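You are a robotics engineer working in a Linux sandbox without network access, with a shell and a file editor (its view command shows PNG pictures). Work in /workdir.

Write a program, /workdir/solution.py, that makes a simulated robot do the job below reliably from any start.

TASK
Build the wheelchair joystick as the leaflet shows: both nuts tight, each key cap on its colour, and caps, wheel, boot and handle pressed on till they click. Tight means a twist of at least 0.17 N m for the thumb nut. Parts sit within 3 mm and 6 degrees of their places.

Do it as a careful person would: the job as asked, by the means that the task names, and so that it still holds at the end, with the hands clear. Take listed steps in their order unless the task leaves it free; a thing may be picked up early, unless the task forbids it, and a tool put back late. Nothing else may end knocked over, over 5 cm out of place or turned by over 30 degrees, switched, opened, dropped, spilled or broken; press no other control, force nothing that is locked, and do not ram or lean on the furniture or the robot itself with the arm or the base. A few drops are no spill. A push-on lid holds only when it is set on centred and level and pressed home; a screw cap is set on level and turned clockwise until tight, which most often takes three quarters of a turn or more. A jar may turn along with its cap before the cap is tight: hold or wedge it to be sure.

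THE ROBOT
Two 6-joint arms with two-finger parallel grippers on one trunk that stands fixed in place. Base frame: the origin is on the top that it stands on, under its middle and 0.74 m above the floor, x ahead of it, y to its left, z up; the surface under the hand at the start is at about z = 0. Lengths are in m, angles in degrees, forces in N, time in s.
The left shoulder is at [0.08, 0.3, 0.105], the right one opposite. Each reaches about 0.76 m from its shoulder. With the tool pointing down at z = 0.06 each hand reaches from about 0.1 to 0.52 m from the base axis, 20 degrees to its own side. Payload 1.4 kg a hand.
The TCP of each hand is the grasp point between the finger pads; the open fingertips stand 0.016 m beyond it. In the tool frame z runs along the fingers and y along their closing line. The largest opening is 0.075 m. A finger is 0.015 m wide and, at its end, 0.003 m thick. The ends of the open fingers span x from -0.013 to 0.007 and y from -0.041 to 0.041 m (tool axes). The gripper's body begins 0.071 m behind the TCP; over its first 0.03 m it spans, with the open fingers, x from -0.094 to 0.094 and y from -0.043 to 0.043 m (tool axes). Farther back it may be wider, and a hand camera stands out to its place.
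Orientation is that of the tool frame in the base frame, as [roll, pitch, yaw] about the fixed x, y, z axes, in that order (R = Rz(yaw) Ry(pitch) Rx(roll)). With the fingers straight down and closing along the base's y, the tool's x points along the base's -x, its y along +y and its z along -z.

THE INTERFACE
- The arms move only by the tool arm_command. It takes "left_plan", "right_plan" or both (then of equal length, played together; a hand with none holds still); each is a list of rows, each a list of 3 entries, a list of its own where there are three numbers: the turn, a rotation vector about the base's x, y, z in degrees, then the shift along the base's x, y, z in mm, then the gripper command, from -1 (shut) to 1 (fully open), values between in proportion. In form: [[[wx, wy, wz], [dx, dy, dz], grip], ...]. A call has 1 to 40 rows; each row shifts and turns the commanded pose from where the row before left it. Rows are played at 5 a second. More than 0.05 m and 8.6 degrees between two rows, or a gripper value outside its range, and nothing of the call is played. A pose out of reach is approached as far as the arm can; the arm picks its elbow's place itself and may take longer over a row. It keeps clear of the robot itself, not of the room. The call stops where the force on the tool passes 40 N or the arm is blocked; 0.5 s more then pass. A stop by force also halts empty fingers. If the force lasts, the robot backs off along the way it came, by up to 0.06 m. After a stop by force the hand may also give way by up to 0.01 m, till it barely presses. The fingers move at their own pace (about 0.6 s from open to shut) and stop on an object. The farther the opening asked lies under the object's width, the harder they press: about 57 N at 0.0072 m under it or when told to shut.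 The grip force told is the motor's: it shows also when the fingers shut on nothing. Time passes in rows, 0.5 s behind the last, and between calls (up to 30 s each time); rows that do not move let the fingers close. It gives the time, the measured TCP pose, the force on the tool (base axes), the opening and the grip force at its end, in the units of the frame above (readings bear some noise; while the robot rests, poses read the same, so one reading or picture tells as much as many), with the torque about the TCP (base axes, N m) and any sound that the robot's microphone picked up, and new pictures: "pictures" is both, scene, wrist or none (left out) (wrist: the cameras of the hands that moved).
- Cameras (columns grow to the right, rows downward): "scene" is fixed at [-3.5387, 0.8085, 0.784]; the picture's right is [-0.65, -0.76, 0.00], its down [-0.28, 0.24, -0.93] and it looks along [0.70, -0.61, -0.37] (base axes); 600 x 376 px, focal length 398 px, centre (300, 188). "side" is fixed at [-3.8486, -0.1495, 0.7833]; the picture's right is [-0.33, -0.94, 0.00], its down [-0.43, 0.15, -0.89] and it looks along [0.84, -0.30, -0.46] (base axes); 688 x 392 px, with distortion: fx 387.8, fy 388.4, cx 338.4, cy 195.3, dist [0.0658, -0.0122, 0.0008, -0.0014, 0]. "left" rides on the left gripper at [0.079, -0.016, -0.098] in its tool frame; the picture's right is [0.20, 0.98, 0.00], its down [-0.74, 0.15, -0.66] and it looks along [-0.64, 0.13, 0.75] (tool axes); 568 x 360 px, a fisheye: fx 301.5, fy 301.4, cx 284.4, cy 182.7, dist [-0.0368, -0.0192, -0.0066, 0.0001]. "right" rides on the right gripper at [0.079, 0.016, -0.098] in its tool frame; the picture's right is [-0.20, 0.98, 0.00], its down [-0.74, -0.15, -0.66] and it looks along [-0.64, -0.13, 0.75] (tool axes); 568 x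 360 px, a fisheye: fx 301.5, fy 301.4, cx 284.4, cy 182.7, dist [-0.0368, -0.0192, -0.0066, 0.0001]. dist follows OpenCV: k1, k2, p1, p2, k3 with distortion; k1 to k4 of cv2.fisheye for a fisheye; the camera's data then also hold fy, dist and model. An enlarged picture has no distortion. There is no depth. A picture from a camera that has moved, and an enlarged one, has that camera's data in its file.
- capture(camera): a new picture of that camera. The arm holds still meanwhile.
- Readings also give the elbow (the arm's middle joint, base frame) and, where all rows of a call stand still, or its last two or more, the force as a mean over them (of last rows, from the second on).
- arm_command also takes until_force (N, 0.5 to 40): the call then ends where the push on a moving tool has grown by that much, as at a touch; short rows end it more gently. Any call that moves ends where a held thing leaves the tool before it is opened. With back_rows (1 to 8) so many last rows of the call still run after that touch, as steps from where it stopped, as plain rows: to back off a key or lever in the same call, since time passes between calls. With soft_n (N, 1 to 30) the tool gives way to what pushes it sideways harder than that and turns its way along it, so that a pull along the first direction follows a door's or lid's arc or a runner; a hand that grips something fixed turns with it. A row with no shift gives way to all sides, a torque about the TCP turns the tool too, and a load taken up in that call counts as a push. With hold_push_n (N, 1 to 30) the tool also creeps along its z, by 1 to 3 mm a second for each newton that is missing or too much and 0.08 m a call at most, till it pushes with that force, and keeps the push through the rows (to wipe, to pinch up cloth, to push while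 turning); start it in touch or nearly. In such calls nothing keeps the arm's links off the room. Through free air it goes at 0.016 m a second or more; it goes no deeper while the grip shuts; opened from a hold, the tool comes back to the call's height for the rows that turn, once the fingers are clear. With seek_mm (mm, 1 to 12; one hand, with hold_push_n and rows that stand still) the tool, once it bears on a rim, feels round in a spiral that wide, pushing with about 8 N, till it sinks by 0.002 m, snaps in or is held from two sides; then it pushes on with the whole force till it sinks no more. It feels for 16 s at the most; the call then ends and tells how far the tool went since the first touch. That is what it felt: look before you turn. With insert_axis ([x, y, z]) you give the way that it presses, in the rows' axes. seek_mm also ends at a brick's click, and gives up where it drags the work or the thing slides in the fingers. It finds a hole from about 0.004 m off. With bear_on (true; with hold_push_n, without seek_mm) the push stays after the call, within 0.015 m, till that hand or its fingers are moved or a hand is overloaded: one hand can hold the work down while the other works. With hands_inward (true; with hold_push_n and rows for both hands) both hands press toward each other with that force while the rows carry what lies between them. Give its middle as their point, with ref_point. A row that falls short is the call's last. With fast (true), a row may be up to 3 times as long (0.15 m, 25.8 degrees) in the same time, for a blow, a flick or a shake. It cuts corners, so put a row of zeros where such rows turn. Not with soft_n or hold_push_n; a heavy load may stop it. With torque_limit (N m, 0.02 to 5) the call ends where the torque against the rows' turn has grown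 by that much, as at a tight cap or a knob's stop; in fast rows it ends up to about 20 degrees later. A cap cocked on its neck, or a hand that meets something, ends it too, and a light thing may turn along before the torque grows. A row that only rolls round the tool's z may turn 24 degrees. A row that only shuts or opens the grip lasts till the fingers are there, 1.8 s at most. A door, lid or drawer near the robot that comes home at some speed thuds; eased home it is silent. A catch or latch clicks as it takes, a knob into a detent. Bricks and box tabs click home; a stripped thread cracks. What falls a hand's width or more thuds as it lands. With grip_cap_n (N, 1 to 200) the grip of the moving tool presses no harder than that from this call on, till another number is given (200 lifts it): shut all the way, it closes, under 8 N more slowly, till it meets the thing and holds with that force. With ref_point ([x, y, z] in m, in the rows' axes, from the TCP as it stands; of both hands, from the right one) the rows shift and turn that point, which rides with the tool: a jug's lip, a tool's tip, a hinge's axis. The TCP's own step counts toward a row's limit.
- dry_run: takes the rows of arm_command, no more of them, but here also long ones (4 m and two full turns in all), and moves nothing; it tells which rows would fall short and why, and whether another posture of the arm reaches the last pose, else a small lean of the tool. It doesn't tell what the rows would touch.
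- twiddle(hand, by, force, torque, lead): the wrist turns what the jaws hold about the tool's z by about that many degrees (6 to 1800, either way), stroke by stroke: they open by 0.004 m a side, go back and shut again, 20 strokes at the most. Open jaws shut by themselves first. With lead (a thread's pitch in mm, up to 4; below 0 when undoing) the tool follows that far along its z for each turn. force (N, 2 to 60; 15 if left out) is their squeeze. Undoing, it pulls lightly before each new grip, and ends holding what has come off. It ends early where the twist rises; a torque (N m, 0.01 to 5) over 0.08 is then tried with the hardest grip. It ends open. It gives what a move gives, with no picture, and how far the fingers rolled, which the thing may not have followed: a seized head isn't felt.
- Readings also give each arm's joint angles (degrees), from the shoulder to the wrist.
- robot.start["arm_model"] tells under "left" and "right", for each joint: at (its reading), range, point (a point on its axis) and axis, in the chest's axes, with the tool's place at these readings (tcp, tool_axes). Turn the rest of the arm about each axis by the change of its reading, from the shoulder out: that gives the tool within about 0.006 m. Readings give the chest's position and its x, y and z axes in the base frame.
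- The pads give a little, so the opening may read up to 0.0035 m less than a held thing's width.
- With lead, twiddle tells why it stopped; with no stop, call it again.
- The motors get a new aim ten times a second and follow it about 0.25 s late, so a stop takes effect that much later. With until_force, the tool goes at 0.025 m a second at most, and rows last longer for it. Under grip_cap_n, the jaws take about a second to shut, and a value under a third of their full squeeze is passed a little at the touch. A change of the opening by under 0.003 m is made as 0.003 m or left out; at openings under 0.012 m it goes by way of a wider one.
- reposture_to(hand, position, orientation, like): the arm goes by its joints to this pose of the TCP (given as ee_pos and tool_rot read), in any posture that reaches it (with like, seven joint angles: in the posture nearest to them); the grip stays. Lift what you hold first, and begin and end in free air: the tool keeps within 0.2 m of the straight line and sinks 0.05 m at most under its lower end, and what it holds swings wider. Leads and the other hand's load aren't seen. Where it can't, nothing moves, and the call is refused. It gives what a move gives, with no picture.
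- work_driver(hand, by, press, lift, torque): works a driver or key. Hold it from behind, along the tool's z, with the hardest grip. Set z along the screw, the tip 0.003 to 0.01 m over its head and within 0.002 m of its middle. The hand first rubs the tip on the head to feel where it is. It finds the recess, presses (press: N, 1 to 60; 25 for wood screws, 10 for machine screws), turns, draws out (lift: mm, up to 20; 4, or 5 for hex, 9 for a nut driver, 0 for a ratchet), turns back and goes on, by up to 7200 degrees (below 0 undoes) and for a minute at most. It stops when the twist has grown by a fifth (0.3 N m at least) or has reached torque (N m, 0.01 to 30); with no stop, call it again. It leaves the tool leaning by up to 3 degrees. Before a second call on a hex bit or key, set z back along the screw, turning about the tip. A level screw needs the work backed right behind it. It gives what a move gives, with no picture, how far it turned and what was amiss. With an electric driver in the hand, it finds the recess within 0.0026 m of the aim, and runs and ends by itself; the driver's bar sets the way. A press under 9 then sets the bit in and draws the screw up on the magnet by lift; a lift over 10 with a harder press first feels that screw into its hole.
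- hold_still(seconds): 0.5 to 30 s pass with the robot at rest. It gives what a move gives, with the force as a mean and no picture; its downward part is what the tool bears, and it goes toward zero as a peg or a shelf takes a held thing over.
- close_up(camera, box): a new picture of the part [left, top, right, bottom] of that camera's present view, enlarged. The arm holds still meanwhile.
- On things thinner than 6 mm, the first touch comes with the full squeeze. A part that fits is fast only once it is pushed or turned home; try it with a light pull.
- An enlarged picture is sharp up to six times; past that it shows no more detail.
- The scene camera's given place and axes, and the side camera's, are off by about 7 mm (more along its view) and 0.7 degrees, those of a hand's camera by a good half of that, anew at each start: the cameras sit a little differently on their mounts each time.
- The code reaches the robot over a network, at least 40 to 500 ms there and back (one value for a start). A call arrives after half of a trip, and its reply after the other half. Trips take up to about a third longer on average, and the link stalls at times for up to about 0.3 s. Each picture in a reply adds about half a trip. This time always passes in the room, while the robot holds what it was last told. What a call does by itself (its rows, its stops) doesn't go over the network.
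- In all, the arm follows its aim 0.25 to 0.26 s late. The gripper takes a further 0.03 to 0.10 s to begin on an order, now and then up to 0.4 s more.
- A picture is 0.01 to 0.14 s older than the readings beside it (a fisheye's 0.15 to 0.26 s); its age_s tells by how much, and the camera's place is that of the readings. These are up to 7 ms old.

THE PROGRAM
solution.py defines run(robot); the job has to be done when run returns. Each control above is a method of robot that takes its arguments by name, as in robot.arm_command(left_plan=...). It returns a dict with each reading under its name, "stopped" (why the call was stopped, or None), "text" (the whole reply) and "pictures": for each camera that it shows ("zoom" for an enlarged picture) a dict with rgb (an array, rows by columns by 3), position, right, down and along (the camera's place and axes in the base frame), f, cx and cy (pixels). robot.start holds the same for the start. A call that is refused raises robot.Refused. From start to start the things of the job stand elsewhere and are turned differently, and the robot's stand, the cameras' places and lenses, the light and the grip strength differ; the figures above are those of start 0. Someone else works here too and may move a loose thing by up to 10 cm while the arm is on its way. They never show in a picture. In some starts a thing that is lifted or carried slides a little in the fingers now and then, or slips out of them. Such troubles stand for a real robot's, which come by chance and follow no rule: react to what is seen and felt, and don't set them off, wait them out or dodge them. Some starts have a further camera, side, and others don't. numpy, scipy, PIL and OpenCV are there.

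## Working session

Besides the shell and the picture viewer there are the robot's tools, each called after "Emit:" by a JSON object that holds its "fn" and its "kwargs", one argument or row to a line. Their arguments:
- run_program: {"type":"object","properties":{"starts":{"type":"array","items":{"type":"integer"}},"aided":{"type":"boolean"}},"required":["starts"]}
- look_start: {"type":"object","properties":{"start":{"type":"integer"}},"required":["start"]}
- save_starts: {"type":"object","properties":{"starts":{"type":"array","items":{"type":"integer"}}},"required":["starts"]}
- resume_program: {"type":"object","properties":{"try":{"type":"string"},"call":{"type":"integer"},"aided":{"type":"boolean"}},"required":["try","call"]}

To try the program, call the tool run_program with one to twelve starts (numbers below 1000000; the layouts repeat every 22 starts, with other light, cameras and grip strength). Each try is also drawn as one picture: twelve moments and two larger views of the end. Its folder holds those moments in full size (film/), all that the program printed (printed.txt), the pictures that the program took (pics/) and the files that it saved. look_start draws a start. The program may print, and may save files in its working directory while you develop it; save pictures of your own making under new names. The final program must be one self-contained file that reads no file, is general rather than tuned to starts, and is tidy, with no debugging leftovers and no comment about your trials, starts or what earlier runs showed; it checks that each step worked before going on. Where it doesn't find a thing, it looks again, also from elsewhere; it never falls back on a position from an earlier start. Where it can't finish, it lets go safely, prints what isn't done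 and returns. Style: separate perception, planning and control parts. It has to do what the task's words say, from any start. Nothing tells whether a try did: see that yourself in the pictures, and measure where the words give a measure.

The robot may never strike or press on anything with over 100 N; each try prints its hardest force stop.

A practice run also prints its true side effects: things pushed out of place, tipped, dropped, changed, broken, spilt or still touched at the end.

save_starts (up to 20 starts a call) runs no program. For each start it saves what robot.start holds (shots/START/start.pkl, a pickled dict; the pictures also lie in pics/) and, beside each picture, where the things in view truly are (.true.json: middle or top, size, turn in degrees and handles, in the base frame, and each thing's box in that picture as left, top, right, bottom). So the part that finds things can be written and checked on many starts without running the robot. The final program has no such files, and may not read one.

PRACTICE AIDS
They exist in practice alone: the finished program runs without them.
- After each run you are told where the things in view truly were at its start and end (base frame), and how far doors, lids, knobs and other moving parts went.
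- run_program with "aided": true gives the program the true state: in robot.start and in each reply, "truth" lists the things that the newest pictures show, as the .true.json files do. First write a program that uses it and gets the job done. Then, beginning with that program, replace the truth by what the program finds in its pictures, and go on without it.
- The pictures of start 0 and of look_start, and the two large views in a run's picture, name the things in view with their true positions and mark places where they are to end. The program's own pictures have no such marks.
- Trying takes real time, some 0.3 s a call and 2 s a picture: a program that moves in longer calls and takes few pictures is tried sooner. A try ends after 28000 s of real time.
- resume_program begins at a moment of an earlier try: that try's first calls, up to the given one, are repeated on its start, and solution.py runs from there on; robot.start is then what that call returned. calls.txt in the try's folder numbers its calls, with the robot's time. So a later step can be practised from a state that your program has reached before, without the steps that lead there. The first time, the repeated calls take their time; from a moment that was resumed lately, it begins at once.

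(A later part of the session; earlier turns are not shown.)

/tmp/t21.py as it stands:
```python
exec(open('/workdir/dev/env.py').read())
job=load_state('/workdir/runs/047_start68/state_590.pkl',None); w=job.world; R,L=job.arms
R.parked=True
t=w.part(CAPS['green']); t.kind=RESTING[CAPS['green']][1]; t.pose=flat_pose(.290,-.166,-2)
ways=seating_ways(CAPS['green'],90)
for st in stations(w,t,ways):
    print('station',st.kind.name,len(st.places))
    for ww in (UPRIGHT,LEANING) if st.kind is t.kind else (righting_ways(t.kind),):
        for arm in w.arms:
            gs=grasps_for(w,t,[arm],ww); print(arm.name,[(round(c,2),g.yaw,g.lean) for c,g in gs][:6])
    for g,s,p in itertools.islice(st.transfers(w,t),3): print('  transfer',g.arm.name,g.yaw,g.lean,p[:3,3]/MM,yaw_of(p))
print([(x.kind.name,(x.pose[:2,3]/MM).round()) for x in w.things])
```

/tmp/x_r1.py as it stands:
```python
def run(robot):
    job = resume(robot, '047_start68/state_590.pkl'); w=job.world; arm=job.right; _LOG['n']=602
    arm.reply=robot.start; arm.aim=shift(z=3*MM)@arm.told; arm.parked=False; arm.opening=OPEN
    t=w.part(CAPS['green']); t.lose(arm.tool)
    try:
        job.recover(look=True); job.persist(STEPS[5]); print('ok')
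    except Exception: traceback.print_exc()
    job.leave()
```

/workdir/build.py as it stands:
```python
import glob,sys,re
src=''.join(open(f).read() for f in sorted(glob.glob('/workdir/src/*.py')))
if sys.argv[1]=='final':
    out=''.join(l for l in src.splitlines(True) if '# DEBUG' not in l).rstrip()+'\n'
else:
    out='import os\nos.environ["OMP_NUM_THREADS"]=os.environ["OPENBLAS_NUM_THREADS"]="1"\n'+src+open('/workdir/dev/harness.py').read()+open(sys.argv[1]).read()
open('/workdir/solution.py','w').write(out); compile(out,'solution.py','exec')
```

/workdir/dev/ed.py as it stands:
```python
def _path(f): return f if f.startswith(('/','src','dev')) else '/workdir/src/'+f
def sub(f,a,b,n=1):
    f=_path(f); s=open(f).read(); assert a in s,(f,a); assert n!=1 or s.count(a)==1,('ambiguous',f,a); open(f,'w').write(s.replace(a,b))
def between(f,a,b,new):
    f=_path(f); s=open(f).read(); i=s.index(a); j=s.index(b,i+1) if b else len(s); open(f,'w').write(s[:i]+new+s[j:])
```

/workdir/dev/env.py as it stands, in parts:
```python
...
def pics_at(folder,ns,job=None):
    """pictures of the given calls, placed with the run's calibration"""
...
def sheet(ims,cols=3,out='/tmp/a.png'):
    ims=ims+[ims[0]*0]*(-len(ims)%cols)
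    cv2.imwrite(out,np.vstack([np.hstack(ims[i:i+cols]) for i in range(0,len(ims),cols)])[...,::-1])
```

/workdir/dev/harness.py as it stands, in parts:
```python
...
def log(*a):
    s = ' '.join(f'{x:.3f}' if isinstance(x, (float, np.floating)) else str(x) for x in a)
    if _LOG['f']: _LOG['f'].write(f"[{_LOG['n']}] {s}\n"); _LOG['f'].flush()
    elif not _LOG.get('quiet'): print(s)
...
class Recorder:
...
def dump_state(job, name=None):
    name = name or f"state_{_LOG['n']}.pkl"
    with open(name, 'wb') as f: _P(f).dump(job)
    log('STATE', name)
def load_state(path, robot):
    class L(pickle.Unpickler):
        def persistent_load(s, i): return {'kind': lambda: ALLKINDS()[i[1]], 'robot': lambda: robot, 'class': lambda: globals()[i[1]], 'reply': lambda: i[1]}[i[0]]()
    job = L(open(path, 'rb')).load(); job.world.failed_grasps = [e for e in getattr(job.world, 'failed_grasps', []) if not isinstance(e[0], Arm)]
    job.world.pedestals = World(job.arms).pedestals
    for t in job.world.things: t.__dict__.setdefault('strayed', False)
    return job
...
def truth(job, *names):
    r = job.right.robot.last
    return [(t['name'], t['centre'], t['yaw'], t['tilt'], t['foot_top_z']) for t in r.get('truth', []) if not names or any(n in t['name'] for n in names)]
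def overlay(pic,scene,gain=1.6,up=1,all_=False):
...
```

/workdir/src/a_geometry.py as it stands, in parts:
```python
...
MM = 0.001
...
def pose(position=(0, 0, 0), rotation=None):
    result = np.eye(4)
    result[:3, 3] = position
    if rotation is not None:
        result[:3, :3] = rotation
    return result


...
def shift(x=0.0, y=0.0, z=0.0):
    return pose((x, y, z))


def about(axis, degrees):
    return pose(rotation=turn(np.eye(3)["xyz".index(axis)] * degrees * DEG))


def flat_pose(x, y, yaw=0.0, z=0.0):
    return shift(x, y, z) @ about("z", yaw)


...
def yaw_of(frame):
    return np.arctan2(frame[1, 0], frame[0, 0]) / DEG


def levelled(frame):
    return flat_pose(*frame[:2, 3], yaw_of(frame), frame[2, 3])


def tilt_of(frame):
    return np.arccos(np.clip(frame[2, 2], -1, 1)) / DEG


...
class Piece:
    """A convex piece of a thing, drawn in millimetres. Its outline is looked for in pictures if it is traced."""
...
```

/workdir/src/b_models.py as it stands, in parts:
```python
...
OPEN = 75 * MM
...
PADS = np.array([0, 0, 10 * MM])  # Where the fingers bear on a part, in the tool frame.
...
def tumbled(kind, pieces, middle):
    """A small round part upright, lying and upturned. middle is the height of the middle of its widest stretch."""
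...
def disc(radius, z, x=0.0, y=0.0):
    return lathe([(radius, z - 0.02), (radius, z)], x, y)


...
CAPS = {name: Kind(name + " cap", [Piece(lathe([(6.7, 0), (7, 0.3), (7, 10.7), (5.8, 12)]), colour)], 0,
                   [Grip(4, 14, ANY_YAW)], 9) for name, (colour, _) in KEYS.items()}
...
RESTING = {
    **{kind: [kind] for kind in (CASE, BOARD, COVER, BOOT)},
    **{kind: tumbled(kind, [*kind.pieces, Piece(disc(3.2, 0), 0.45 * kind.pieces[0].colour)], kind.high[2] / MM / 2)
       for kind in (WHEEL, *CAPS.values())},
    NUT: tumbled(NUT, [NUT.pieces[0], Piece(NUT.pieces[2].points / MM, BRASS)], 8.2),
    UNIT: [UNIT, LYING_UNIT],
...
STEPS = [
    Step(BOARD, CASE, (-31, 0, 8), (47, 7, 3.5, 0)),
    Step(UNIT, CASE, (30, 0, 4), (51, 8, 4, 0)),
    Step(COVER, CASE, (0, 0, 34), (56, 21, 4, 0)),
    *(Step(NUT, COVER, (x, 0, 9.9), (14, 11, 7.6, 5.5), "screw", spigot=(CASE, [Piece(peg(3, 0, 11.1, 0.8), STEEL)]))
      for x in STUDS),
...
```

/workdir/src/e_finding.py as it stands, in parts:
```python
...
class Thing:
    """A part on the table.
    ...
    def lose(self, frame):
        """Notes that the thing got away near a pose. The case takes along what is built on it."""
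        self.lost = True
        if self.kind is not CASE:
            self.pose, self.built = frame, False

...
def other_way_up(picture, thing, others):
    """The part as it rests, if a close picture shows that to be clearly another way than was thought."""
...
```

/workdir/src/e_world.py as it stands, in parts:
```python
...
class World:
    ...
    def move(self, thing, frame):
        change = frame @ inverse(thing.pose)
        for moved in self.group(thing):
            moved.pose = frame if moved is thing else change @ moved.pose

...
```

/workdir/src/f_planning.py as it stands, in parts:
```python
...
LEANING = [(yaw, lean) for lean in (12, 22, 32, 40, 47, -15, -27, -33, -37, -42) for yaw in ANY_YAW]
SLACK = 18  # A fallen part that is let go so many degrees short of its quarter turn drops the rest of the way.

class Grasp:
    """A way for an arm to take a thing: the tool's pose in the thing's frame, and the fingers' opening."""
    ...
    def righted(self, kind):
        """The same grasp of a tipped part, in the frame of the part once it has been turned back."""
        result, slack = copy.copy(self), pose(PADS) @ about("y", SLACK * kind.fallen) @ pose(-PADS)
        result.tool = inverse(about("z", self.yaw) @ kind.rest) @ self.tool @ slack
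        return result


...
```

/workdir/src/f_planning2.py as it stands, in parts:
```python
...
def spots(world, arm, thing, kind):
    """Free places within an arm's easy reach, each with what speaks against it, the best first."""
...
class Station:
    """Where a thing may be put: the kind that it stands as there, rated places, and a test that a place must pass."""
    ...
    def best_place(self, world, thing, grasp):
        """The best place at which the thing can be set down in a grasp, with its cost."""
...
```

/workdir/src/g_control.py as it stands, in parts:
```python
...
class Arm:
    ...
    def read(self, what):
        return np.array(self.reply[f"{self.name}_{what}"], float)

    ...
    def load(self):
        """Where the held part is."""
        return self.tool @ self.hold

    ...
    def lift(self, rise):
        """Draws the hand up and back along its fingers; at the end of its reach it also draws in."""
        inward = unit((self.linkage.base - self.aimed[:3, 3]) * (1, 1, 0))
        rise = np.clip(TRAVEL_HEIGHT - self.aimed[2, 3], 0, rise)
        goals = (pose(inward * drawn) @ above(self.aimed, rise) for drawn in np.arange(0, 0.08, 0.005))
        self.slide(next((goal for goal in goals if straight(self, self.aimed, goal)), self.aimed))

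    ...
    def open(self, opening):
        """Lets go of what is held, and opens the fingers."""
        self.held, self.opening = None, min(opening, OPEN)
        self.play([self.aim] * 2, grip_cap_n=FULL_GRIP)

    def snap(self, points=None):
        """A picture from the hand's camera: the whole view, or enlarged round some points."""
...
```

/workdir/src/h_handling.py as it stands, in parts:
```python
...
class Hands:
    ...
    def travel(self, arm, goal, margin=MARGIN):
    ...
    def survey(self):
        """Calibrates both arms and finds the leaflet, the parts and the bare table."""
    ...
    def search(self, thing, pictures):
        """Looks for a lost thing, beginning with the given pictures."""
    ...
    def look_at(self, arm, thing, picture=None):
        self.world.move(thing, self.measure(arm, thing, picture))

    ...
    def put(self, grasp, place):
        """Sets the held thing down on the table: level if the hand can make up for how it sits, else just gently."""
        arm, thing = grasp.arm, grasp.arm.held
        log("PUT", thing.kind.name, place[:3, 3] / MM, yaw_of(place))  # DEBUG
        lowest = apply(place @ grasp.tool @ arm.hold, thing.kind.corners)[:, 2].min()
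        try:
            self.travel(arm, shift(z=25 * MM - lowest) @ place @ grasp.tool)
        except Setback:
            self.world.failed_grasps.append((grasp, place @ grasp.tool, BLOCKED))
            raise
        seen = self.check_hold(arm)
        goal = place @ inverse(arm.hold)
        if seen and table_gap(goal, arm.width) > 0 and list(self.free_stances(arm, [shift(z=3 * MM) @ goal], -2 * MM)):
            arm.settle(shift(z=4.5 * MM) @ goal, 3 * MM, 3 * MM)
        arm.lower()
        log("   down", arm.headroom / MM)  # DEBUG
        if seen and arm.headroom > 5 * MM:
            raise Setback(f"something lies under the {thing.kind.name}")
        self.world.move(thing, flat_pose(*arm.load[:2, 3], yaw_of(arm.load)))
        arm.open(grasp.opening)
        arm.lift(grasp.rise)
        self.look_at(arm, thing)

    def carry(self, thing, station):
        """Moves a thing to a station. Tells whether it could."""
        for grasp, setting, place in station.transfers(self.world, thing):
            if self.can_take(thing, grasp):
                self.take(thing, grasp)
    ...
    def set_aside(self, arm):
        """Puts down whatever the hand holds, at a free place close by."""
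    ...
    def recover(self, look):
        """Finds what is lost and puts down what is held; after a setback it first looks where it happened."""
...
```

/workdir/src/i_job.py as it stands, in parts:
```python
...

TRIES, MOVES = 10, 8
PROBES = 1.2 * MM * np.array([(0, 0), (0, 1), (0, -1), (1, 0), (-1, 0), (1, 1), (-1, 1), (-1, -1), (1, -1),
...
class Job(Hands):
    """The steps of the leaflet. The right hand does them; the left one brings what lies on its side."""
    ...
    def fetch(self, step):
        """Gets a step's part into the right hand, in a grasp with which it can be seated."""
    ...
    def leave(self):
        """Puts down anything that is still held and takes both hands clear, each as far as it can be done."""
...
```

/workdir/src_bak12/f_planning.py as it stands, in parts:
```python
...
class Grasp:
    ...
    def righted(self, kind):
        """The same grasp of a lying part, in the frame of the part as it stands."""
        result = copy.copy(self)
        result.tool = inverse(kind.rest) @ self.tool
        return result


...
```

View /tmp/m.png

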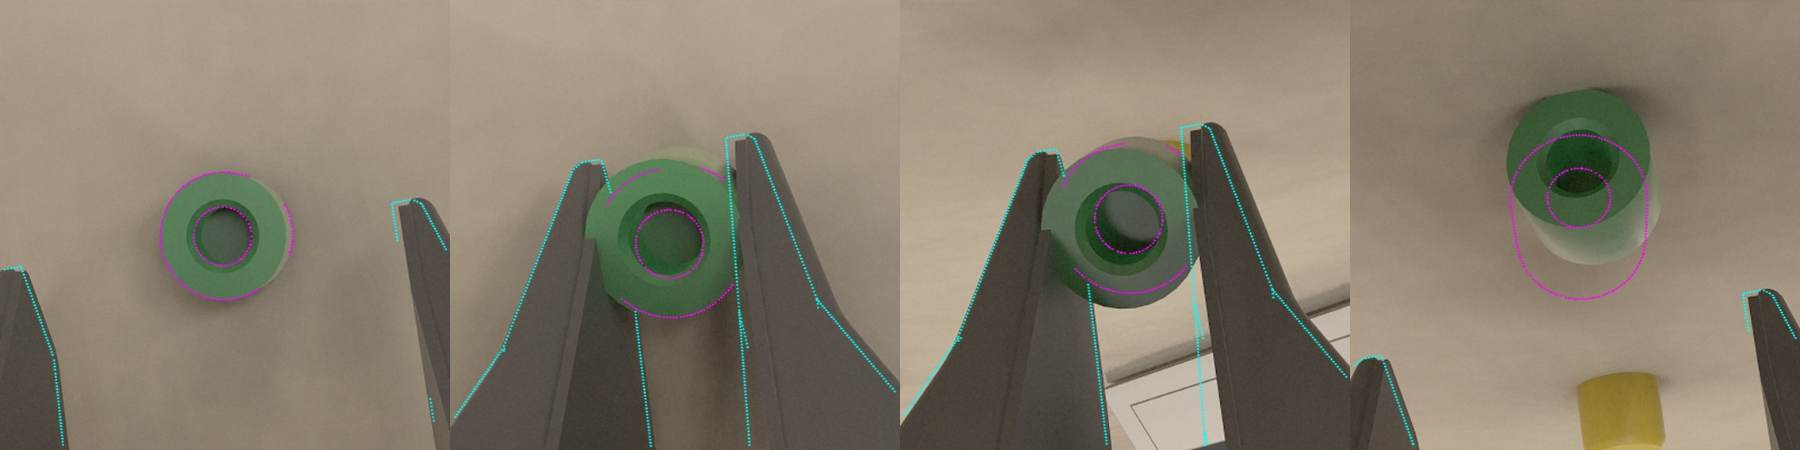

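```bash
cd /workdir && cat > /tmp/e.py <<'EOF'
exec(open('/workdir/dev/ed.py').read())
sub('f_planning.py','SLACK = 18  # A fallen part that is let go so many degrees short of its quarter turn drops the rest of the way.',
 'STEEPEST = 39  # A fallen part is let go at this lean, short of its quarter turn, and drops the rest of the way.')
sub('f_planning.py','''        result, slack = copy.copy(self), pose(PADS) @ about("y", SLACK * kind.fallen) @ pose(-PADS)
''','''        result = copy.copy(self)
        slack = pose(PADS) @ about("y", (90 + self.lean - STEEPEST) * kind.fallen) @ pose(-PADS)
''')
sub('h_handling.py','''        self.world.move(thing, flat_pose(*arm.load[:2, 3], yaw_of(arm.load)))
        arm.open(grasp.opening)
        arm.lift(grasp.rise)
        self.look_at(arm, thing)
''','''        self.world.move(thing, flat_pose(*arm.load[:2, 3], yaw_of(arm.load)))
        drops = thing.strayed and tilt_of(arm.load) > 10
        arm.open(grasp.opening)
        arm.lift(grasp.rise)
        if drops:
            self.search(thing, [])
        else:
            self.look_at(arm, thing)
''')
sub('i_job.py','TRIES, MOVES = 10, 8','TRIES, MOVES = 14, 8')
EOF
python3 /tmp/e.py; python3 /tmp/t21.py
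cat > /tmp/t22.py <<'EOF'
exec(open('/workdir/dev/env.py').read())
job=load_state('/workdir/runs/047_start68/state_590.pkl',None); w=job.world
F='/workdir/runs/049_start68'
print(open(F+'/log.txt').readline()[:50])
P=pics_at(F,[625,648,687,713],job)
K=CAPS['green']
for r,c in [(3.2,.45),(3.7,.5),(4.2,.6),(4.2,.75)]:
    RESTING[K]=tumbled(K,[*K.pieces,Piece(disc(r,0),c*K.pieces[0].colour)],6)
    print(r,c)
    for n,xy in ((625,(328.5,-185.5)),(648,(327.3,-185.1)),(687,(290.5,-166.4)),(713,(290.2,-165.9))):
        t=Thing(K,flat_pose(xy[0]*MM,xy[1]*MM)); other_way_up(P[n],t,[])
sheet([cv2.resize(P[n].rgb,(450,450)) for n in P],4)
EOF
python3 /tmp/t22.py
```

```text
station green cap 3420
right [(np.float64(1.34), 0, -27)]
left []
  transfer right 0 -27 [ 314.61 -141.22    0.  ] 32.0
[('cover', array([ 246., -528.])), ('case', array([ 247., -528.])), ('circuit board', array([ 223., -508.])), ('stick unit', array([ 270., -547.])), ('lying handle', array([ 498., -305.])), ('rubber boot', array([ 300., -261.])), ('thumb nut', array([ 187., -478.])), ('thumb nut', array([ 305., -577.])), ('speed wheel', array([ 293., -347.])), ('lying green cap', array([ 290., -166.])), ('yellow cap', array([ 390., -180.])), ('red cap', array([ 533., -372.]))]
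[603] right reply t=1546.0 z=148.9 lag=[ 0.07 -0.1
3.2 0.45
   way up 0.407 [('upturned green cap', 1, 4, 0.53), ('lying green cap', -155, 1, 0.51), ('green cap', 1, 0, 0.5), ('lying green cap', -158, -2, 0.48)]
   way up 20.318 [('upturned green cap', -1, 37, 0.83), ('green cap', 0, 20, 0.79), ('lying green cap', -41, -6, 0.43), ('lying green cap', 59, -7, 0.41)]
   way up 8.144 [('lying green cap', 177, 44, 0.91), ('lying green cap', -2, 42, 0.8), ('lying green cap', 0, 40, 0.79), ('lying green cap', 179, 39, 0.86)]
   way up -12.251 [('lying green cap', -2, 50, 1.0), ('lying green cap', -2, 50, 1.0), ('lying green cap', -2, 50, 1.0), ('lying green cap', -2, 50, 1.0)]
3.7 0.5
   way up 0.407 [('upturned green cap', 0, 9, 0.56), ('lying green cap', -155, 1, 0.51), ('green cap', 1, 0, 0.5), ('lying green cap', -158, -2, 0.48)]
   way up 20.318 [('upturned green cap', 5, 34, 0.79), ('green cap', 0, 20, 0.79), ('lying green cap', -41, -6, 0.43), ('lying green cap', 40, -6, 0.43)]
   way up 8.144 [('lying green cap', -2, 53, 0.87), ('lying green cap', 0, 53, 0.87), ('lying green cap', 0, 48, 0.83), ('lying green cap', 177, 44, 0.91)]
   way up -12.251 [('lying green cap', -2, 50, 1.0), ('lying green cap', -2, 50, 1.0), ('lying green cap', -2, 50, 1.0), ('lying green cap', -2, 50, 1.0)]
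4.2 0.6
   way up 0.407 [('upturned green cap', 1, 13, 0.58), ('lying green cap', -155, 1, 0.51), ('green cap', 1, 0, 0.5), ('lying green cap', -158, -2, 0.48)]
   way up 20.318 [('upturned green cap', 2, 47, 0.87), ('green cap', 0, 20, 0.79), ('lying green cap', -41, -6, 0.42), ('lying green cap', 59, -7, 0.41)]
   way up 8.144 [('lying green cap', -2, 55, 0.87), ('lying green cap', -1, 54, 0.86), ('lying green cap', 0, 54, 0.86), ('lying green cap', 177, 44, 0.91)]
   way up -12.251 [('lying green cap', -2, 50, 1.0), ('lying green cap', -2, 50, 1.0), ('lying green cap', -2, 50, 1.0), ('lying green cap', -2, 50, 1.0)]
4.2 0.75
   way up 0.407 [('upturned green cap', -1, 13, 0.58), ('lying green cap', -155, 1, 0.51), ('green cap', 1, 0, 0.5), ('lying green cap', -158, -2, 0.48)]
   way up 20.318 [('upturned green cap', 1, 48, 0.88), ('green cap', 0, 20, 0.79), ('lying green cap', -41, -6, 0.42), ('lying green cap', 59, -7, 0.41)]
   way up 8.144 [('lying green cap', -2, 55, 0.87), ('lying green cap', -1, 55, 0.87), ('lying green cap', -1, 54, 0.86), ('lying green cap', 177, 44, 0.91)]
   way up -12.251 [('lying green cap', -2, 50, 1.0), ('lying green cap', -2, 50, 1.0), ('lying green cap', -2, 50, 1.0), ('lying green cap', -2, 50, 1.0)]
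```

```bash
cd /workdir && sed -i 's/Piece(disc(3.2, 0), 0.45 \* kind.pieces\[0\].colour)/Piece(disc(4.2, 0), 0.65 * kind.pieces[0].colour)/' src/b_models.py && cat > /tmp/t22.py <<'EOF'
exec(open('/workdir/dev/env.py').read())
job=load_state('/workdir/runs/047_start68/state_590.pkl',None); w=job.world
F='/workdir/runs/049_start68'
P=pics_at(F,[625,648,687,713],job)
K=CAPS['green']; ims=[]
for n,xy in ((625,(328.5,-185.5)),(648,(327.3,-185.1)),(687,(290.5,-166.4)),(713,(290.2,-165.9))):
    t=Thing(K,flat_pose(xy[0]*MM,xy[1]*MM)); o=other_way_up(P[n],t,[]); ims.append(cv2.resize(overlay(P[n],[o.body]),(450,450)))
sheet(ims,4)
EOF
python3 /tmp/t22.py; sed -n '/^class Fit/,$p' src/c_pictures.py
```

```text
   way up 0.407 [('upturned green cap', 2, 14, 0.59), ('lying green cap', -155, 1, 0.51), ('green cap', 1, 0, 0.5), ('lying green cap', -158, -2, 0.48)]
   way up 20.318 [('upturned green cap', 0, 46, 0.87), ('green cap', 0, 20, 0.79), ('lying green cap', -41, -6, 0.42), ('lying green cap', 59, -7, 0.41)]
   way up 8.144 [('lying green cap', -2, 55, 0.87), ('lying green cap', -1, 54, 0.86), ('lying green cap', -1, 54, 0.86), ('lying green cap', 177, 44, 0.91)]
   way up -12.251 [('lying green cap', -2, 50, 1.0), ('lying green cap', -2, 50, 1.0), ('lying green cap', -2, 50, 1.0), ('lying green cap', -2, 50, 1.0)]
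class Fit:
    """A fitted pose, and how much of its visible outline lies on edges.

    support is that share for the whole outline, and weakest for those stretches that face the worst supported way.
    """

    def __init__(self, frame, length=0.0, support=0.0, weakest=0.0):
        self.pose, self.length, self.support, self.weakest = frame, length, support, weakest

    @property
    def merit(self):
        """The length of outline that lies on edges, less that which does not."""
        return self.length * (2 - 1 / max(self.support, 0.01))

    def good(self, support=0.5, length=15 * MM):
        return self.support >= support and self.length >= length and self.weakest >= support / 2


def fit_outline(pictures, pieces, prior, spread, others=(), searches=(4 * MM, 2 * MM, 1 * MM, 0.6 * MM), pivot=None):
    """Moves a model from its prior pose till its outline lies on the pictures' edges.

    spread holds the prior's deviations: three turns in degrees and three shifts in millimetres. They count about the
    model's origin in the base axes, or else about the pivot in its axes.
    """
    basis = np.eye(6) if pivot is None else np.kron(np.eye(2), pivot[:3, :3].T) @ carried((pivot - prior)[:3, 3])
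    stiffness = basis.T @ np.diag((np.array(spread, float) * np.repeat([DEG, MM], 3)) ** -2) @ basis
    frame, fit = prior, Fit(prior)
    ways = np.array([(np.cos(angle), np.sin(angle), 0) for angle in np.arange(0, np.pi, np.pi / 12)])
    for search in searches:
        rows, expected, facing = [], 0.0, np.full(len(ways), 1e-9)
        for picture in pictures:
            points, directions, outward, steps = visible_outline(picture, pieces, frame, others)
            if len(points) >= 4:
                rays, found = find_edges(picture, points, directions, outward, steps, search)
                eye = picture.camera[:3, 3]
                pixel = np.linalg.norm(points - eye, axis=1) / picture.focal[0]
                expected += pixel.sum()
                facing += pixel @ (outward @ ways.T) ** 2
                rows.append(np.c_[apply(inverse(frame), points), unit(np.cross(directions, rays)),
                                  np.tile(eye, (len(points), 1)), pixel][found])
        if sum(map(len, rows)) < 4:
            return Fit(frame)
        local, normals, eyes, pixel = np.split(np.concatenate(rows), [3, 6, 9], axis=1)
        pixel = pixel[:, 0]
        noise = 0.08 * MM + 0.3 * pixel
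        for width in (1.0, 0.6, 0.35, 0.25, 0.2):
            points = apply(frame, local)
            errors = np.sum((points - eyes) * normals, axis=1)
            slopes = np.c_[np.cross(points - frame[:3, 3], normals), normals]
            share = 1 / (1 + (errors / np.maximum(search * width, 1.3 * noise)) ** 2) ** 2
            weights = share * np.minimum(4 * pixel / (4 * MM), 0.5) / noise ** 2
            information = slopes.T @ (slopes * weights[:, None])
            pull = slopes.T @ (weights * errors) + stiffness @ step_between(prior, frame)
            frame = nudge(frame, -np.linalg.solve(information + stiffness, pull))
        met = pixel * (np.abs(errors) < 0.25 * MM + 0.7 * pixel)
        fit = Fit(frame, 4 * met.sum(), met.sum() / expected, np.min(met @ (normals @ ways.T) ** 2 / facing))
    return fit
```

View /tmp/a.png

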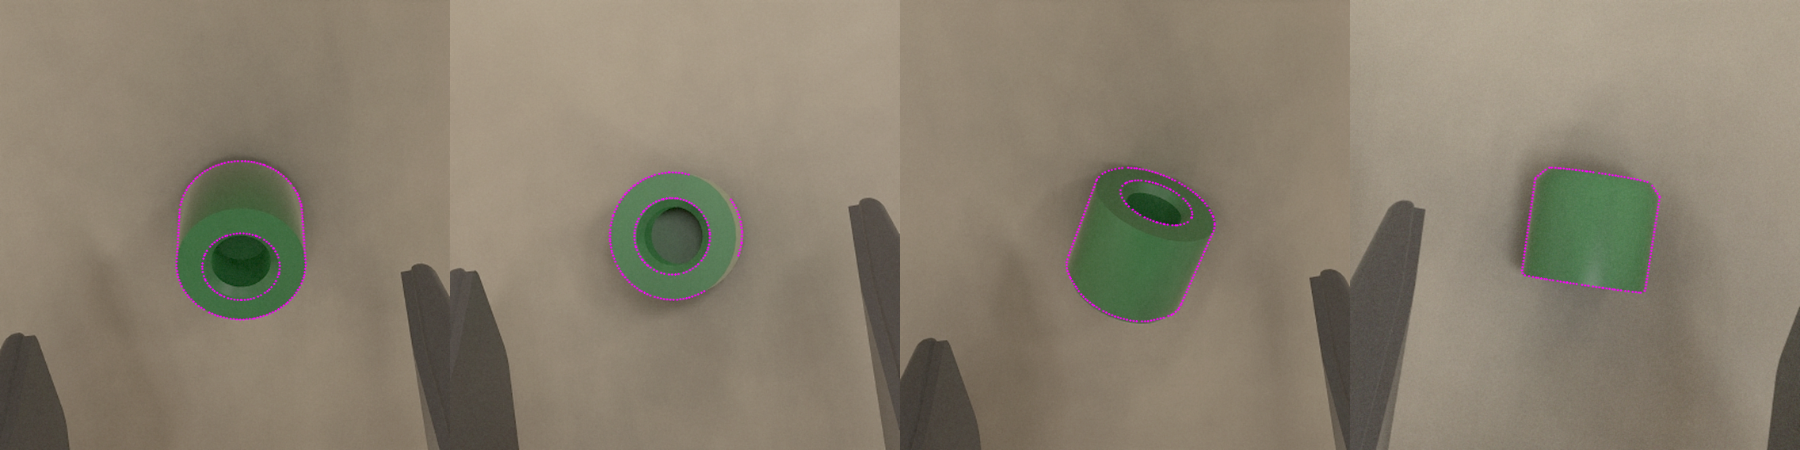

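```bash
cd /workdir && python3 build.py /tmp/x_r1.py
```

```text
(no output)
```

Emit:
{"fn": "resume_program", "kwargs": {
  "try": "047_start68",
  "call": 602,
  "aided": true
}}

```text
start 68: the program ran to its end; ended at 1981 s after 174 calls; force stops 0; side effects: none; picture: runs/050_start68/film.png
truly, at the start (base frame, m): joystick case middle [0.193, -0.2, 0.028], turned 72.0 degrees; stick unit middle [0.239, 0.143, 0.043], turned 21.0 degrees; circuit board middle [0.058, -0.117, 0.01], turned -137.0 degrees; joystick cover middle [0.25, -0.04, 0.01], turned -44.0 degrees; thumb nut middle [0.398, -0.272, 0.007], turned -173.0 degrees; thumb nut middle [0.315, -0.457, 0.007], turned -131.0 degrees; key cap middle [0.557, -0.36, 0.006], turned -164.0 degrees; key cap middle [0.409, -0.172, 0.006], turned 176.0 degrees; key cap middle [0.365, -0.144, 0.006], turned 96.0 degrees; speed wheel middle [0.316, -0.342, 0.008], turned -131.0 degrees; rubber boot middle [0.32, -0.256, 0.013], turned -92.0 degrees; stick handle middle [0.52, -0.294, 0.014], turned -152.0 degrees; calculator middle [0.24, 0.382, 0.01], turned -53.0 degrees; joystick leaflet middle [0.533, -0.003, 0.133], turned -45.0 degrees
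truly, at the end (base frame, m): joystick case middle [0.273, -0.522, 0.028], turned -39.0 degrees; stick unit middle [0.296, -0.54, 0.047], turned -129.0 degrees; joystick cover middle [0.274, -0.522, 0.043], turned -39.0 degrees; thumb nut middle [0.213, -0.473, 0.05], turned 112.0 degrees; thumb nut middle [0.333, -0.57, 0.05], turned -173.0 degrees; key cap middle [0.557, -0.36, 0.006], turned -164.0 degrees; key cap middle [0.409, -0.172, 0.006], turned 176.0 degrees; key cap middle [0.253, -0.529, 0.051], turned 115.0 degrees; speed wheel middle [0.316, -0.342, 0.008], turned -131.0 degrees; rubber boot middle [0.32, -0.256, 0.013], turned -92.0 degrees; stick handle middle [0.52, -0.294, 0.014], turned -152.0 degrees; calculator middle [0.24, 0.382, 0.01], turned -53.0 degrees
Traceback (most recent call last):
  File "solution.py", line 2610, in run
    job.recover(look=True); job.persist(STEPS[5]); print('ok')
    ~~~~~~~~~~~^^^^^^^^^^^
  File "solution.py", line 2226, in recover
    self.search(thing, pictures)
    ~~~~~~~~~~~^^^^^^^^^^^^^^^^^
  File "solution.py", line 2068, in search
    raise Setback(f"the {thing.kind.upright.name} is nowhere to be seen")
<run_path>.Setback: the green cap is nowhere to be seen
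```

```bash
cd /workdir && head -12 runs/050_start68/log.txt | cut -c1-250; grep -E "FOUND|TAKE|PUT|STEP|SETBACK|way up|TRUTH|look |candidate|in hand|down" runs/050_start68/log.txt | cut -c1-200 | head -40; sed -n '598,608p' runs/050_start68/calls.txt;  sed -n '598,608p' runs/049_start68/calls.txt; head -5 runs/049_start68/log.txt | cut -c1-250; grep -E "^\[60[0-3]\]" runs/047_start68/log.txt | cut -c1-330
```

```text
[603] right reply t=1551.7 z=136.2 lag=[ 0.05  0.09 -0.1  -1.03 -0.62 -6.9 ] F=[-0.2  1.  -0.8] Tz=[-0.01  0.02 -0.01] w=75 gf=0.0 stop=None 
[604] dry every row is in reach
[605] right reply t=1559.4 z=130.1 lag=[ 0.2   0.33  0.45 -2.17 -2.47 -5.04] F=[-0.1  0.1  0.3] Tz=[ 0.02  0.01 -0.02] w=75 gf=0.2 stop=None 
[607] dry every row is in reach
[608] right reply t=1565.0 z=215.1 lag=[ 0.11  0.14  0.06 -0.4  -1.53 -5.02] F=[0.9 0.7 0.5] Tz=[0.03 0.02 0.01] w=75 gf=0.1 stop=None 
[610] dry every row is in reach
[611] right reply t=1569.4 z=136.6 lag=[ 0.03 -0.07  0.17 -1.38 -1.89 -3.35] F=[-0.2  0.   0.7] Tz=[0.04 0.   0.06] w=75 gf=0.1 stop=None 
[613] dry every row is in reach
[614] right reply t=1575.3 z=130.8 lag=[-0.07  0.13  0.28 -1.16 -0.8  -4.08] F=[ 0.9 -0.7  1.2] Tz=[ 0.02 -0.01  0.  ] w=75 gf=0.1 stop=None 
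[616] dry every row is in reach
[617] right reply t=1581.0 z=216.0 lag=[ 0.08 -0.25  0.19  0.52 -2.67 -3.76] F=[ 0.7 -0.1  1.6] Tz=[ 0.01  0.02 -0.02] w=75 gf=0.1 stop=None 
[619] dry every row is in reach
[711]    candidate green cap [272.5 432.5   0. ] 0.157 0.210 22.611 0.318
[755]    candidate green cap [255. 430.   0.] 0.219 0.120 30.574 5.782
[773]    candidate green cap [255.  432.5   0. ] 0.216 0.208 53.382 6.340
598 1535.8 s arm_command
599 1536.2 s close_up
600 1539.2 s arm_command
601 1540.1 s dry_run
602 1548.4 s arm_command
603 1551.7 s arm_command
604 1552.3 s dry_run
605 1559.4 s arm_command
606 1559.8 s capture
607 1560.5 s dry_run
608 1565.0 s arm_command
598 1535.8 s arm_command
599 1536.2 s close_up
600 1539.2 s arm_command
601 1540.1 s dry_run
602 1543.0 s arm_command
603 1546.0 s arm_command
604 1546.4 s dry_run
605 1550.9 s arm_command
606 1551.3 s capture
607 1552.0 s dry_run
608 1556.5 s arm_command
[603] right reply t=1546.0 z=148.9 lag=[ 0.07 -0.1   0.   -0.57 -0.28 -1.06] F=[-1.3 -0.4 -0.9] Tz=[-0.01  0.05 -0.02] w=75 gf=0.0 stop=None 
[604] dry every row is in reach
[605] right reply t=1550.9 z=132.3 lag=[-0.19  0.22 -0.09 -0.19 -1.2  -2.85] F=[ 1.3 -0.3  0.8] Tz=[-0.06  0.    0.04] w=75 gf=0.0 stop=None 
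[607] dry every row is in reach
[608] right reply t=1556.5 z=217.4 lag=[-0.05  0.22 -0.03  0.41 -0.12 -2.67] F=[-0.1 -0.1  0.6] Tz=[-0.02 -0.02  0.02] w=75 gf=0.1 stop=None 
[600] right reply t=1539.2 z=41.7 lag=[-0.47  0.32 -0.03 -2.56 -1.27 -5.78] F=[-0.7 -0.2 -0.8] Tz=[-0.02  0.01 -0.01] w=13 gf=53.9 stop=None 
[601] dry every row is in reach
[602] right reply t=1543.0 z=106.0 lag=[  7.09  -3.21 -17.29 133.9  362.99  20.21] F=[ 0.4 -0.3  1.2] Tz=[ 0.    0.03 -0.01] w=0 gf=37.1 stop=stopped in row 8 (right hand): the held thing left the tool; the commanded pose is now the measured one {'stopped in row 8 (right hand)': 'the held thing left the tool; the commanded pose 
[602] SETBACK the green cap slipped out of the fingers
[603] right reply t=1544.5 z=105.9 lag=[ 0.03  0.14  0.01 -0.3  -0.2  -0.2 ] F=[ 1.7 -0.2  0.3] Tz=[ 0.01 -0.01 -0.01] w=10 gf=0.1 stop=None 
```

View /workdir/runs/050_start68/film.png

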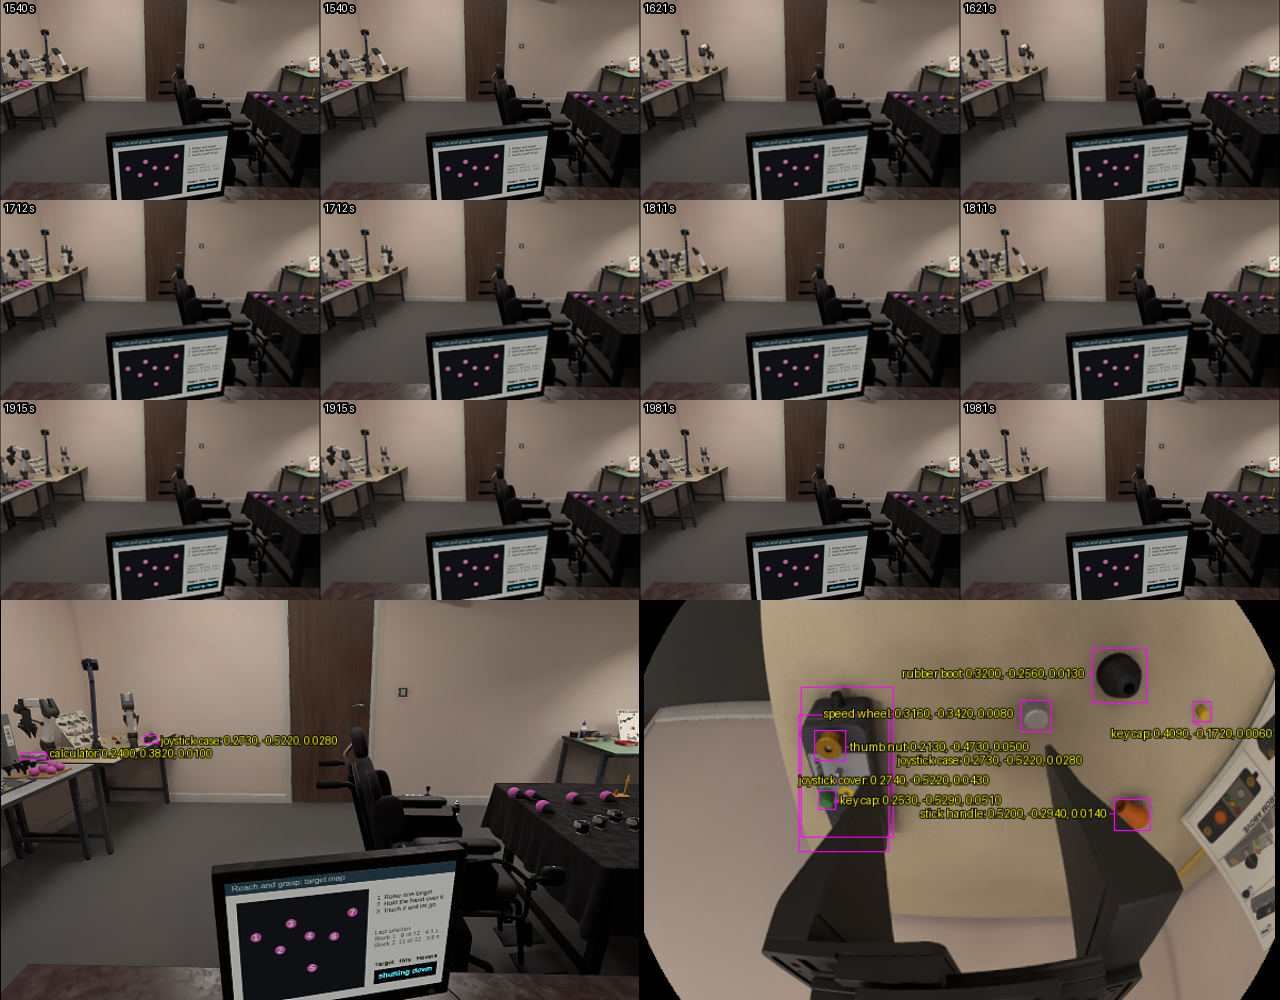

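```bash
cd /workdir && for f in runs/0[2-4]*/log.txt; do grep -n "SETBACK.*slipped" $f | while IFS=: read n rest; do echo "$f $(sed -n "$((n-1))p" $f | grep -oE "z=[-0-9.]+ lag=\[[^]]*\]|stopped in row [0-9]+" | head -2 | tr '\n' ' ') $(echo $rest | cut -c1-40) | prev: $(head -$n $f | grep -E "TAKE|PUT|miss|sunk|look " | tail -1 | cut -c1-40) | $(tail -n +$n $f | grep -m1 FOUND | cut -c1-50)"; done; done
```

```text
runs/031_start15/log.txt z=44.6 lag=[-0.11  0.23  0.16 -1.38 -0.24 -1.98] stopped in row 9  [259] SETBACK the cover slipped out of t | prev: [256]    miss [-0.58 -0.3  -0.69] 0.656 | [279] FOUND cover [321.38 339.33   0.01] 83.455
runs/031_start9/log.txt z=64.7 lag=[  1.33   0.08  -3.71  88.09 299.87  10.46] stopped in row 3  [147] SETBACK the case slipped out of th | prev: [145] PUT case [ 265.16 -504.86    0.  ] | [167] FOUND case [ 348.12 -211.85   -1.42] -47.551
runs/034_start9/log.txt z=109.1 lag=[-67.97  59.75  92.12  -8.13  18.4   20.4 ] stopped in row 7  [800] SETBACK the handle slipped out of  | prev: [798] PUT handle [ 353.54 -362.17    0.  | [820] FOUND lying handle [ 418.13 -384.71   -0.2 ]
runs/035_start13/log.txt z=48.7 lag=[-0.21 -0.11  0.12  0.01  1.17 -2.25] stopped in row 9  [756] SETBACK the rubber boot slipped ou | prev: [753]    miss [-0.24 -0.32 -0.27] 0.397 | [776] FOUND rubber boot [ 357.97 -156.58   -0.23] 
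runs/035_start16/log.txt z=45.2 lag=[-0.38  0.06  0.17  1.33 -1.35  1.05] stopped in row 8  [243] SETBACK the cover slipped out of t | prev: [240]    miss [-0.05  0.37  0.47] 0.376 | [263] FOUND cover [ 238.32 -131.79   -0.66] 105.53
runs/036_start34/log.txt z=36.8 lag=[-0.64 -0.12  0.22  0.97 -2.75  7.74] stopped in row 8  [160] SETBACK the circuit board slipped  | prev: [156] PUT circuit board [257.01 -47.74   | [177] FOUND circuit board [258.29 -48.18  -0.56] 5
runs/036_start34/log.txt z=27.1 lag=[-0.27 -0.11 -0.04  1.37  2.09  6.36] stopped in row 7  [285] SETBACK the cover slipped out of t | prev: [281] PUT cover [300.89 -32.37   0.  ] 8 | [302] FOUND cover [302.92 -42.04  -0.83] 8.133
runs/037_start26/log.txt z=108.6 lag=[-5.92 94.65 91.03 15.59 23.2  12.76] stopped in row 6  [749] SETBACK the handle slipped out of  | prev: [747] PUT handle [ 209.9  -559.81    0.  | [769] FOUND lying handle [ 213.35 -633.64   -0.1 ]
runs/039_start49/log.txt z=52.9 lag=[ 0.24 -0.17 -0.93 -0.21  2.55  8.91] stopped in row 25  [356] SETBACK the thumb nut slipped out  | prev: [354] PUT thumb nut [ 348.38 -382.69     | [376] FOUND thumb nut [ 347.87 -380.38   -0.46] -7
runs/040_start52/log.txt z=55.7 lag=[  2.78  -1.2  -25.5   13.27  41.79  11.37] stopped in row 22  [243] SETBACK the cover slipped out of t | prev: [241] PUT cover [275.7 -91.4   0. ] 24.0 | [263] FOUND cover [288.62 -38.73   0.2 ] -8.129
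runs/040_start54/log.txt z=108.5 lag=[  0.89   0.06  42.33 -54.85 212.44  25.94] stopped in row 8  [451] SETBACK the thumb nut slipped out  | prev: [446]    miss [0.14 0.21 0.25] 0.255 | [465] FOUND thumb nut [ 282.28 -134.3    -0.12] -1
runs/040_start55/log.txt z=79.9 lag=[-0.02 -0.24 -0.04  1.05 -0.88 31.73] stopped in row 15  [169] SETBACK the circuit board slipped  | prev: [166] PUT circuit board [158.79   4.24   | [189] FOUND circuit board [159.42   3.11  -0.33] 1
runs/040_start59/log.txt z=81.0 lag=[-0.24 -0.02  4.06  4.67  9.58 -2.33] stopped in row 40  [222] SETBACK the case slipped out of th | prev: [220] PUT case [ 318.29 -431.66    0.  ] | [242] FOUND case [ 356.42 -334.56   -1.02] 26.243
runs/047_start68/log.txt z=106.0 lag=[  7.09  -3.21 -17.29 133.9  362.99  20.21] stopped in row 8  [602] SETBACK the green cap slipped out  | prev: [597]    miss [-0.31  0.49  0.77] 0.578 | [622] FOUND green cap [ 328.66 -185.52   -0.32] -9
runs/047_start72/log.txt z=129.2 lag=[ 0.19  0.12  0.27 13.69  8.65 -0.88] stopped in row 34  [210] SETBACK the stick unit slipped out | prev: [204]    miss [-0.43 -0.57 -0.07] 0.714 | [230] FOUND stick unit [ 295.34 -504.95    0.06] 4
```

```bash
cd /workdir && sed -i "s/_LOG\['n'\]=602/_LOG['n']=605/" /tmp/x_r1.py && python3 build.py /tmp/x_r1.py
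```

```text
(no output)
```

Emit:
{"fn": "resume_program", "kwargs": {
  "try": "047_start68",
  "call": 606,
  "aided": true
}}

```text
start 68: the program ran to its end; ended at 2010 s after 174 calls; force stops 0; side effects: none; picture: runs/051_start68/film.png
truly, at the start (base frame, m): joystick case middle [0.193, -0.2, 0.028], turned 72.0 degrees; stick unit middle [0.239, 0.143, 0.043], turned 21.0 degrees; circuit board middle [0.058, -0.117, 0.01], turned -137.0 degrees; joystick cover middle [0.25, -0.04, 0.01], turned -44.0 degrees; thumb nut middle [0.398, -0.272, 0.007], turned -173.0 degrees; thumb nut middle [0.315, -0.457, 0.007], turned -131.0 degrees; key cap middle [0.557, -0.36, 0.006], turned -164.0 degrees; key cap middle [0.409, -0.172, 0.006], turned 176.0 degrees; key cap middle [0.365, -0.144, 0.006], turned 96.0 degrees; speed wheel middle [0.316, -0.342, 0.008], turned -131.0 degrees; rubber boot middle [0.32, -0.256, 0.013], turned -92.0 degrees; stick handle middle [0.52, -0.294, 0.014], turned -152.0 degrees; calculator middle [0.24, 0.382, 0.01], turned -53.0 degrees; joystick leaflet middle [0.533, -0.003, 0.133], turned -45.0 degrees
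truly, at the end (base frame, m): joystick case middle [0.273, -0.522, 0.028], turned -39.0 degrees; stick unit middle [0.296, -0.54, 0.047], turned -129.0 degrees; joystick cover middle [0.274, -0.522, 0.043], turned -39.0 degrees; thumb nut middle [0.213, -0.473, 0.05], turned 112.0 degrees; thumb nut middle [0.333, -0.57, 0.05], turned -173.0 degrees; key cap middle [0.557, -0.36, 0.006], turned -164.0 degrees; key cap middle [0.409, -0.172, 0.006], turned 176.0 degrees; key cap middle [0.253, -0.528, 0.051], turned 112.0 degrees; speed wheel middle [0.316, -0.342, 0.008], turned -131.0 degrees; rubber boot middle [0.32, -0.256, 0.013], turned -92.0 degrees; stick handle middle [0.52, -0.294, 0.014], turned -152.0 degrees; calculator middle [0.24, 0.382, 0.01], turned -53.0 degrees
Traceback (most recent call last):
  File "solution.py", line 2610, in run
    job.recover(look=True); job.persist(STEPS[5]); print('ok')
    ~~~~~~~~~~~^^^^^^^^^^^
  File "solution.py", line 2226, in recover
    self.search(thing, pictures)
    ~~~~~~~~~~~^^^^^^^^^^^^^^^^^
  File "solution.py", line 2068, in search
    raise Setback(f"the {thing.kind.upright.name} is nowhere to be seen")
<run_path>.Setback: the green cap is nowhere to be seen
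```

```bash
cd /workdir && cat > /tmp/x_drop2.py <<'EOF'
NAMES={'thumb nut':'thumb nut','speed wheel':'speed wheel','stick unit':'stick unit','rubber boot':'rubber boot','circuit board':'circuit board','handle':'stick handle'}
def run(robot):
    job = Job(Recorder(robot)); w=job.world; arm=job.right; job.survey(); dump_state(job)
    rng=np.random.default_rng(int(abs(w.things[0].pose[0,3])*1e6))
    def tilt(t):
        l=arm.robot.truth.get(NAMES.get(t.kind.upright.name,'key cap'),[]); p=(arm.load if arm.held is t else t.pose)
        return min(l,key=lambda e:np.linalg.norm(e[0][:2]-p[:2,3]/MM))[2] if l else None
    def get(step,look):
        for a in range(TRIES):
            try:
                job.recover(look=look or a>0)
                if look and a==0: res.append(('after drop',tilt(t),t.kind.name))
                return a,job.fetch(step)
            except (Setback,robot.Refused) as s: log('SETBACK',s); res.append(str(s)[-42:])
        return None,None
    for k in ORDER:
        step=STEPS[k]; res=[step.kind.name]; log('STEP',step.kind.name)
        try:
            a,t=get(step,False)
            if t is None: print(res); continue
            t.pose=levelled(arm.load)
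            sp=spots(w,arm,t,t.kind); sp=[(c+rng.uniform(0,1),f) for c,f in sp]; sp.sort(key=lambda e:e[0])
            g=Grasp(arm,t.kind,t.kind.grips[0],0,rng.uniform(25,48)*(1 if k==1 else 1))
            place=Station(t.kind,sp).best_place(w,t,Grasp(arm,t.kind,t.kind.grips[0],0,25))[1]
            job.travel(arm,shift(z=rng.uniform(.03,.06))@place@g.tool); arm.open(OPEN); arm.lift(0.03); t.lose(place); log('DROPPED')
            dump_state(job)
            a,t2=get(step,True)
            if t2 is not None: arm.snap(); res.append(('held',a,tilt(t2))); job.set_aside(arm)
        except Setback as s: res.append('X '+str(s)); log('SETBACK',s)
        except Exception: traceback.print_exc(); break
        print(res); log('RESULT',res)
    job.leave()
ORDER=[8,5,3,1,6]
EOF
python3 build.py /tmp/x_drop2.py
```

```text
(no output)
```

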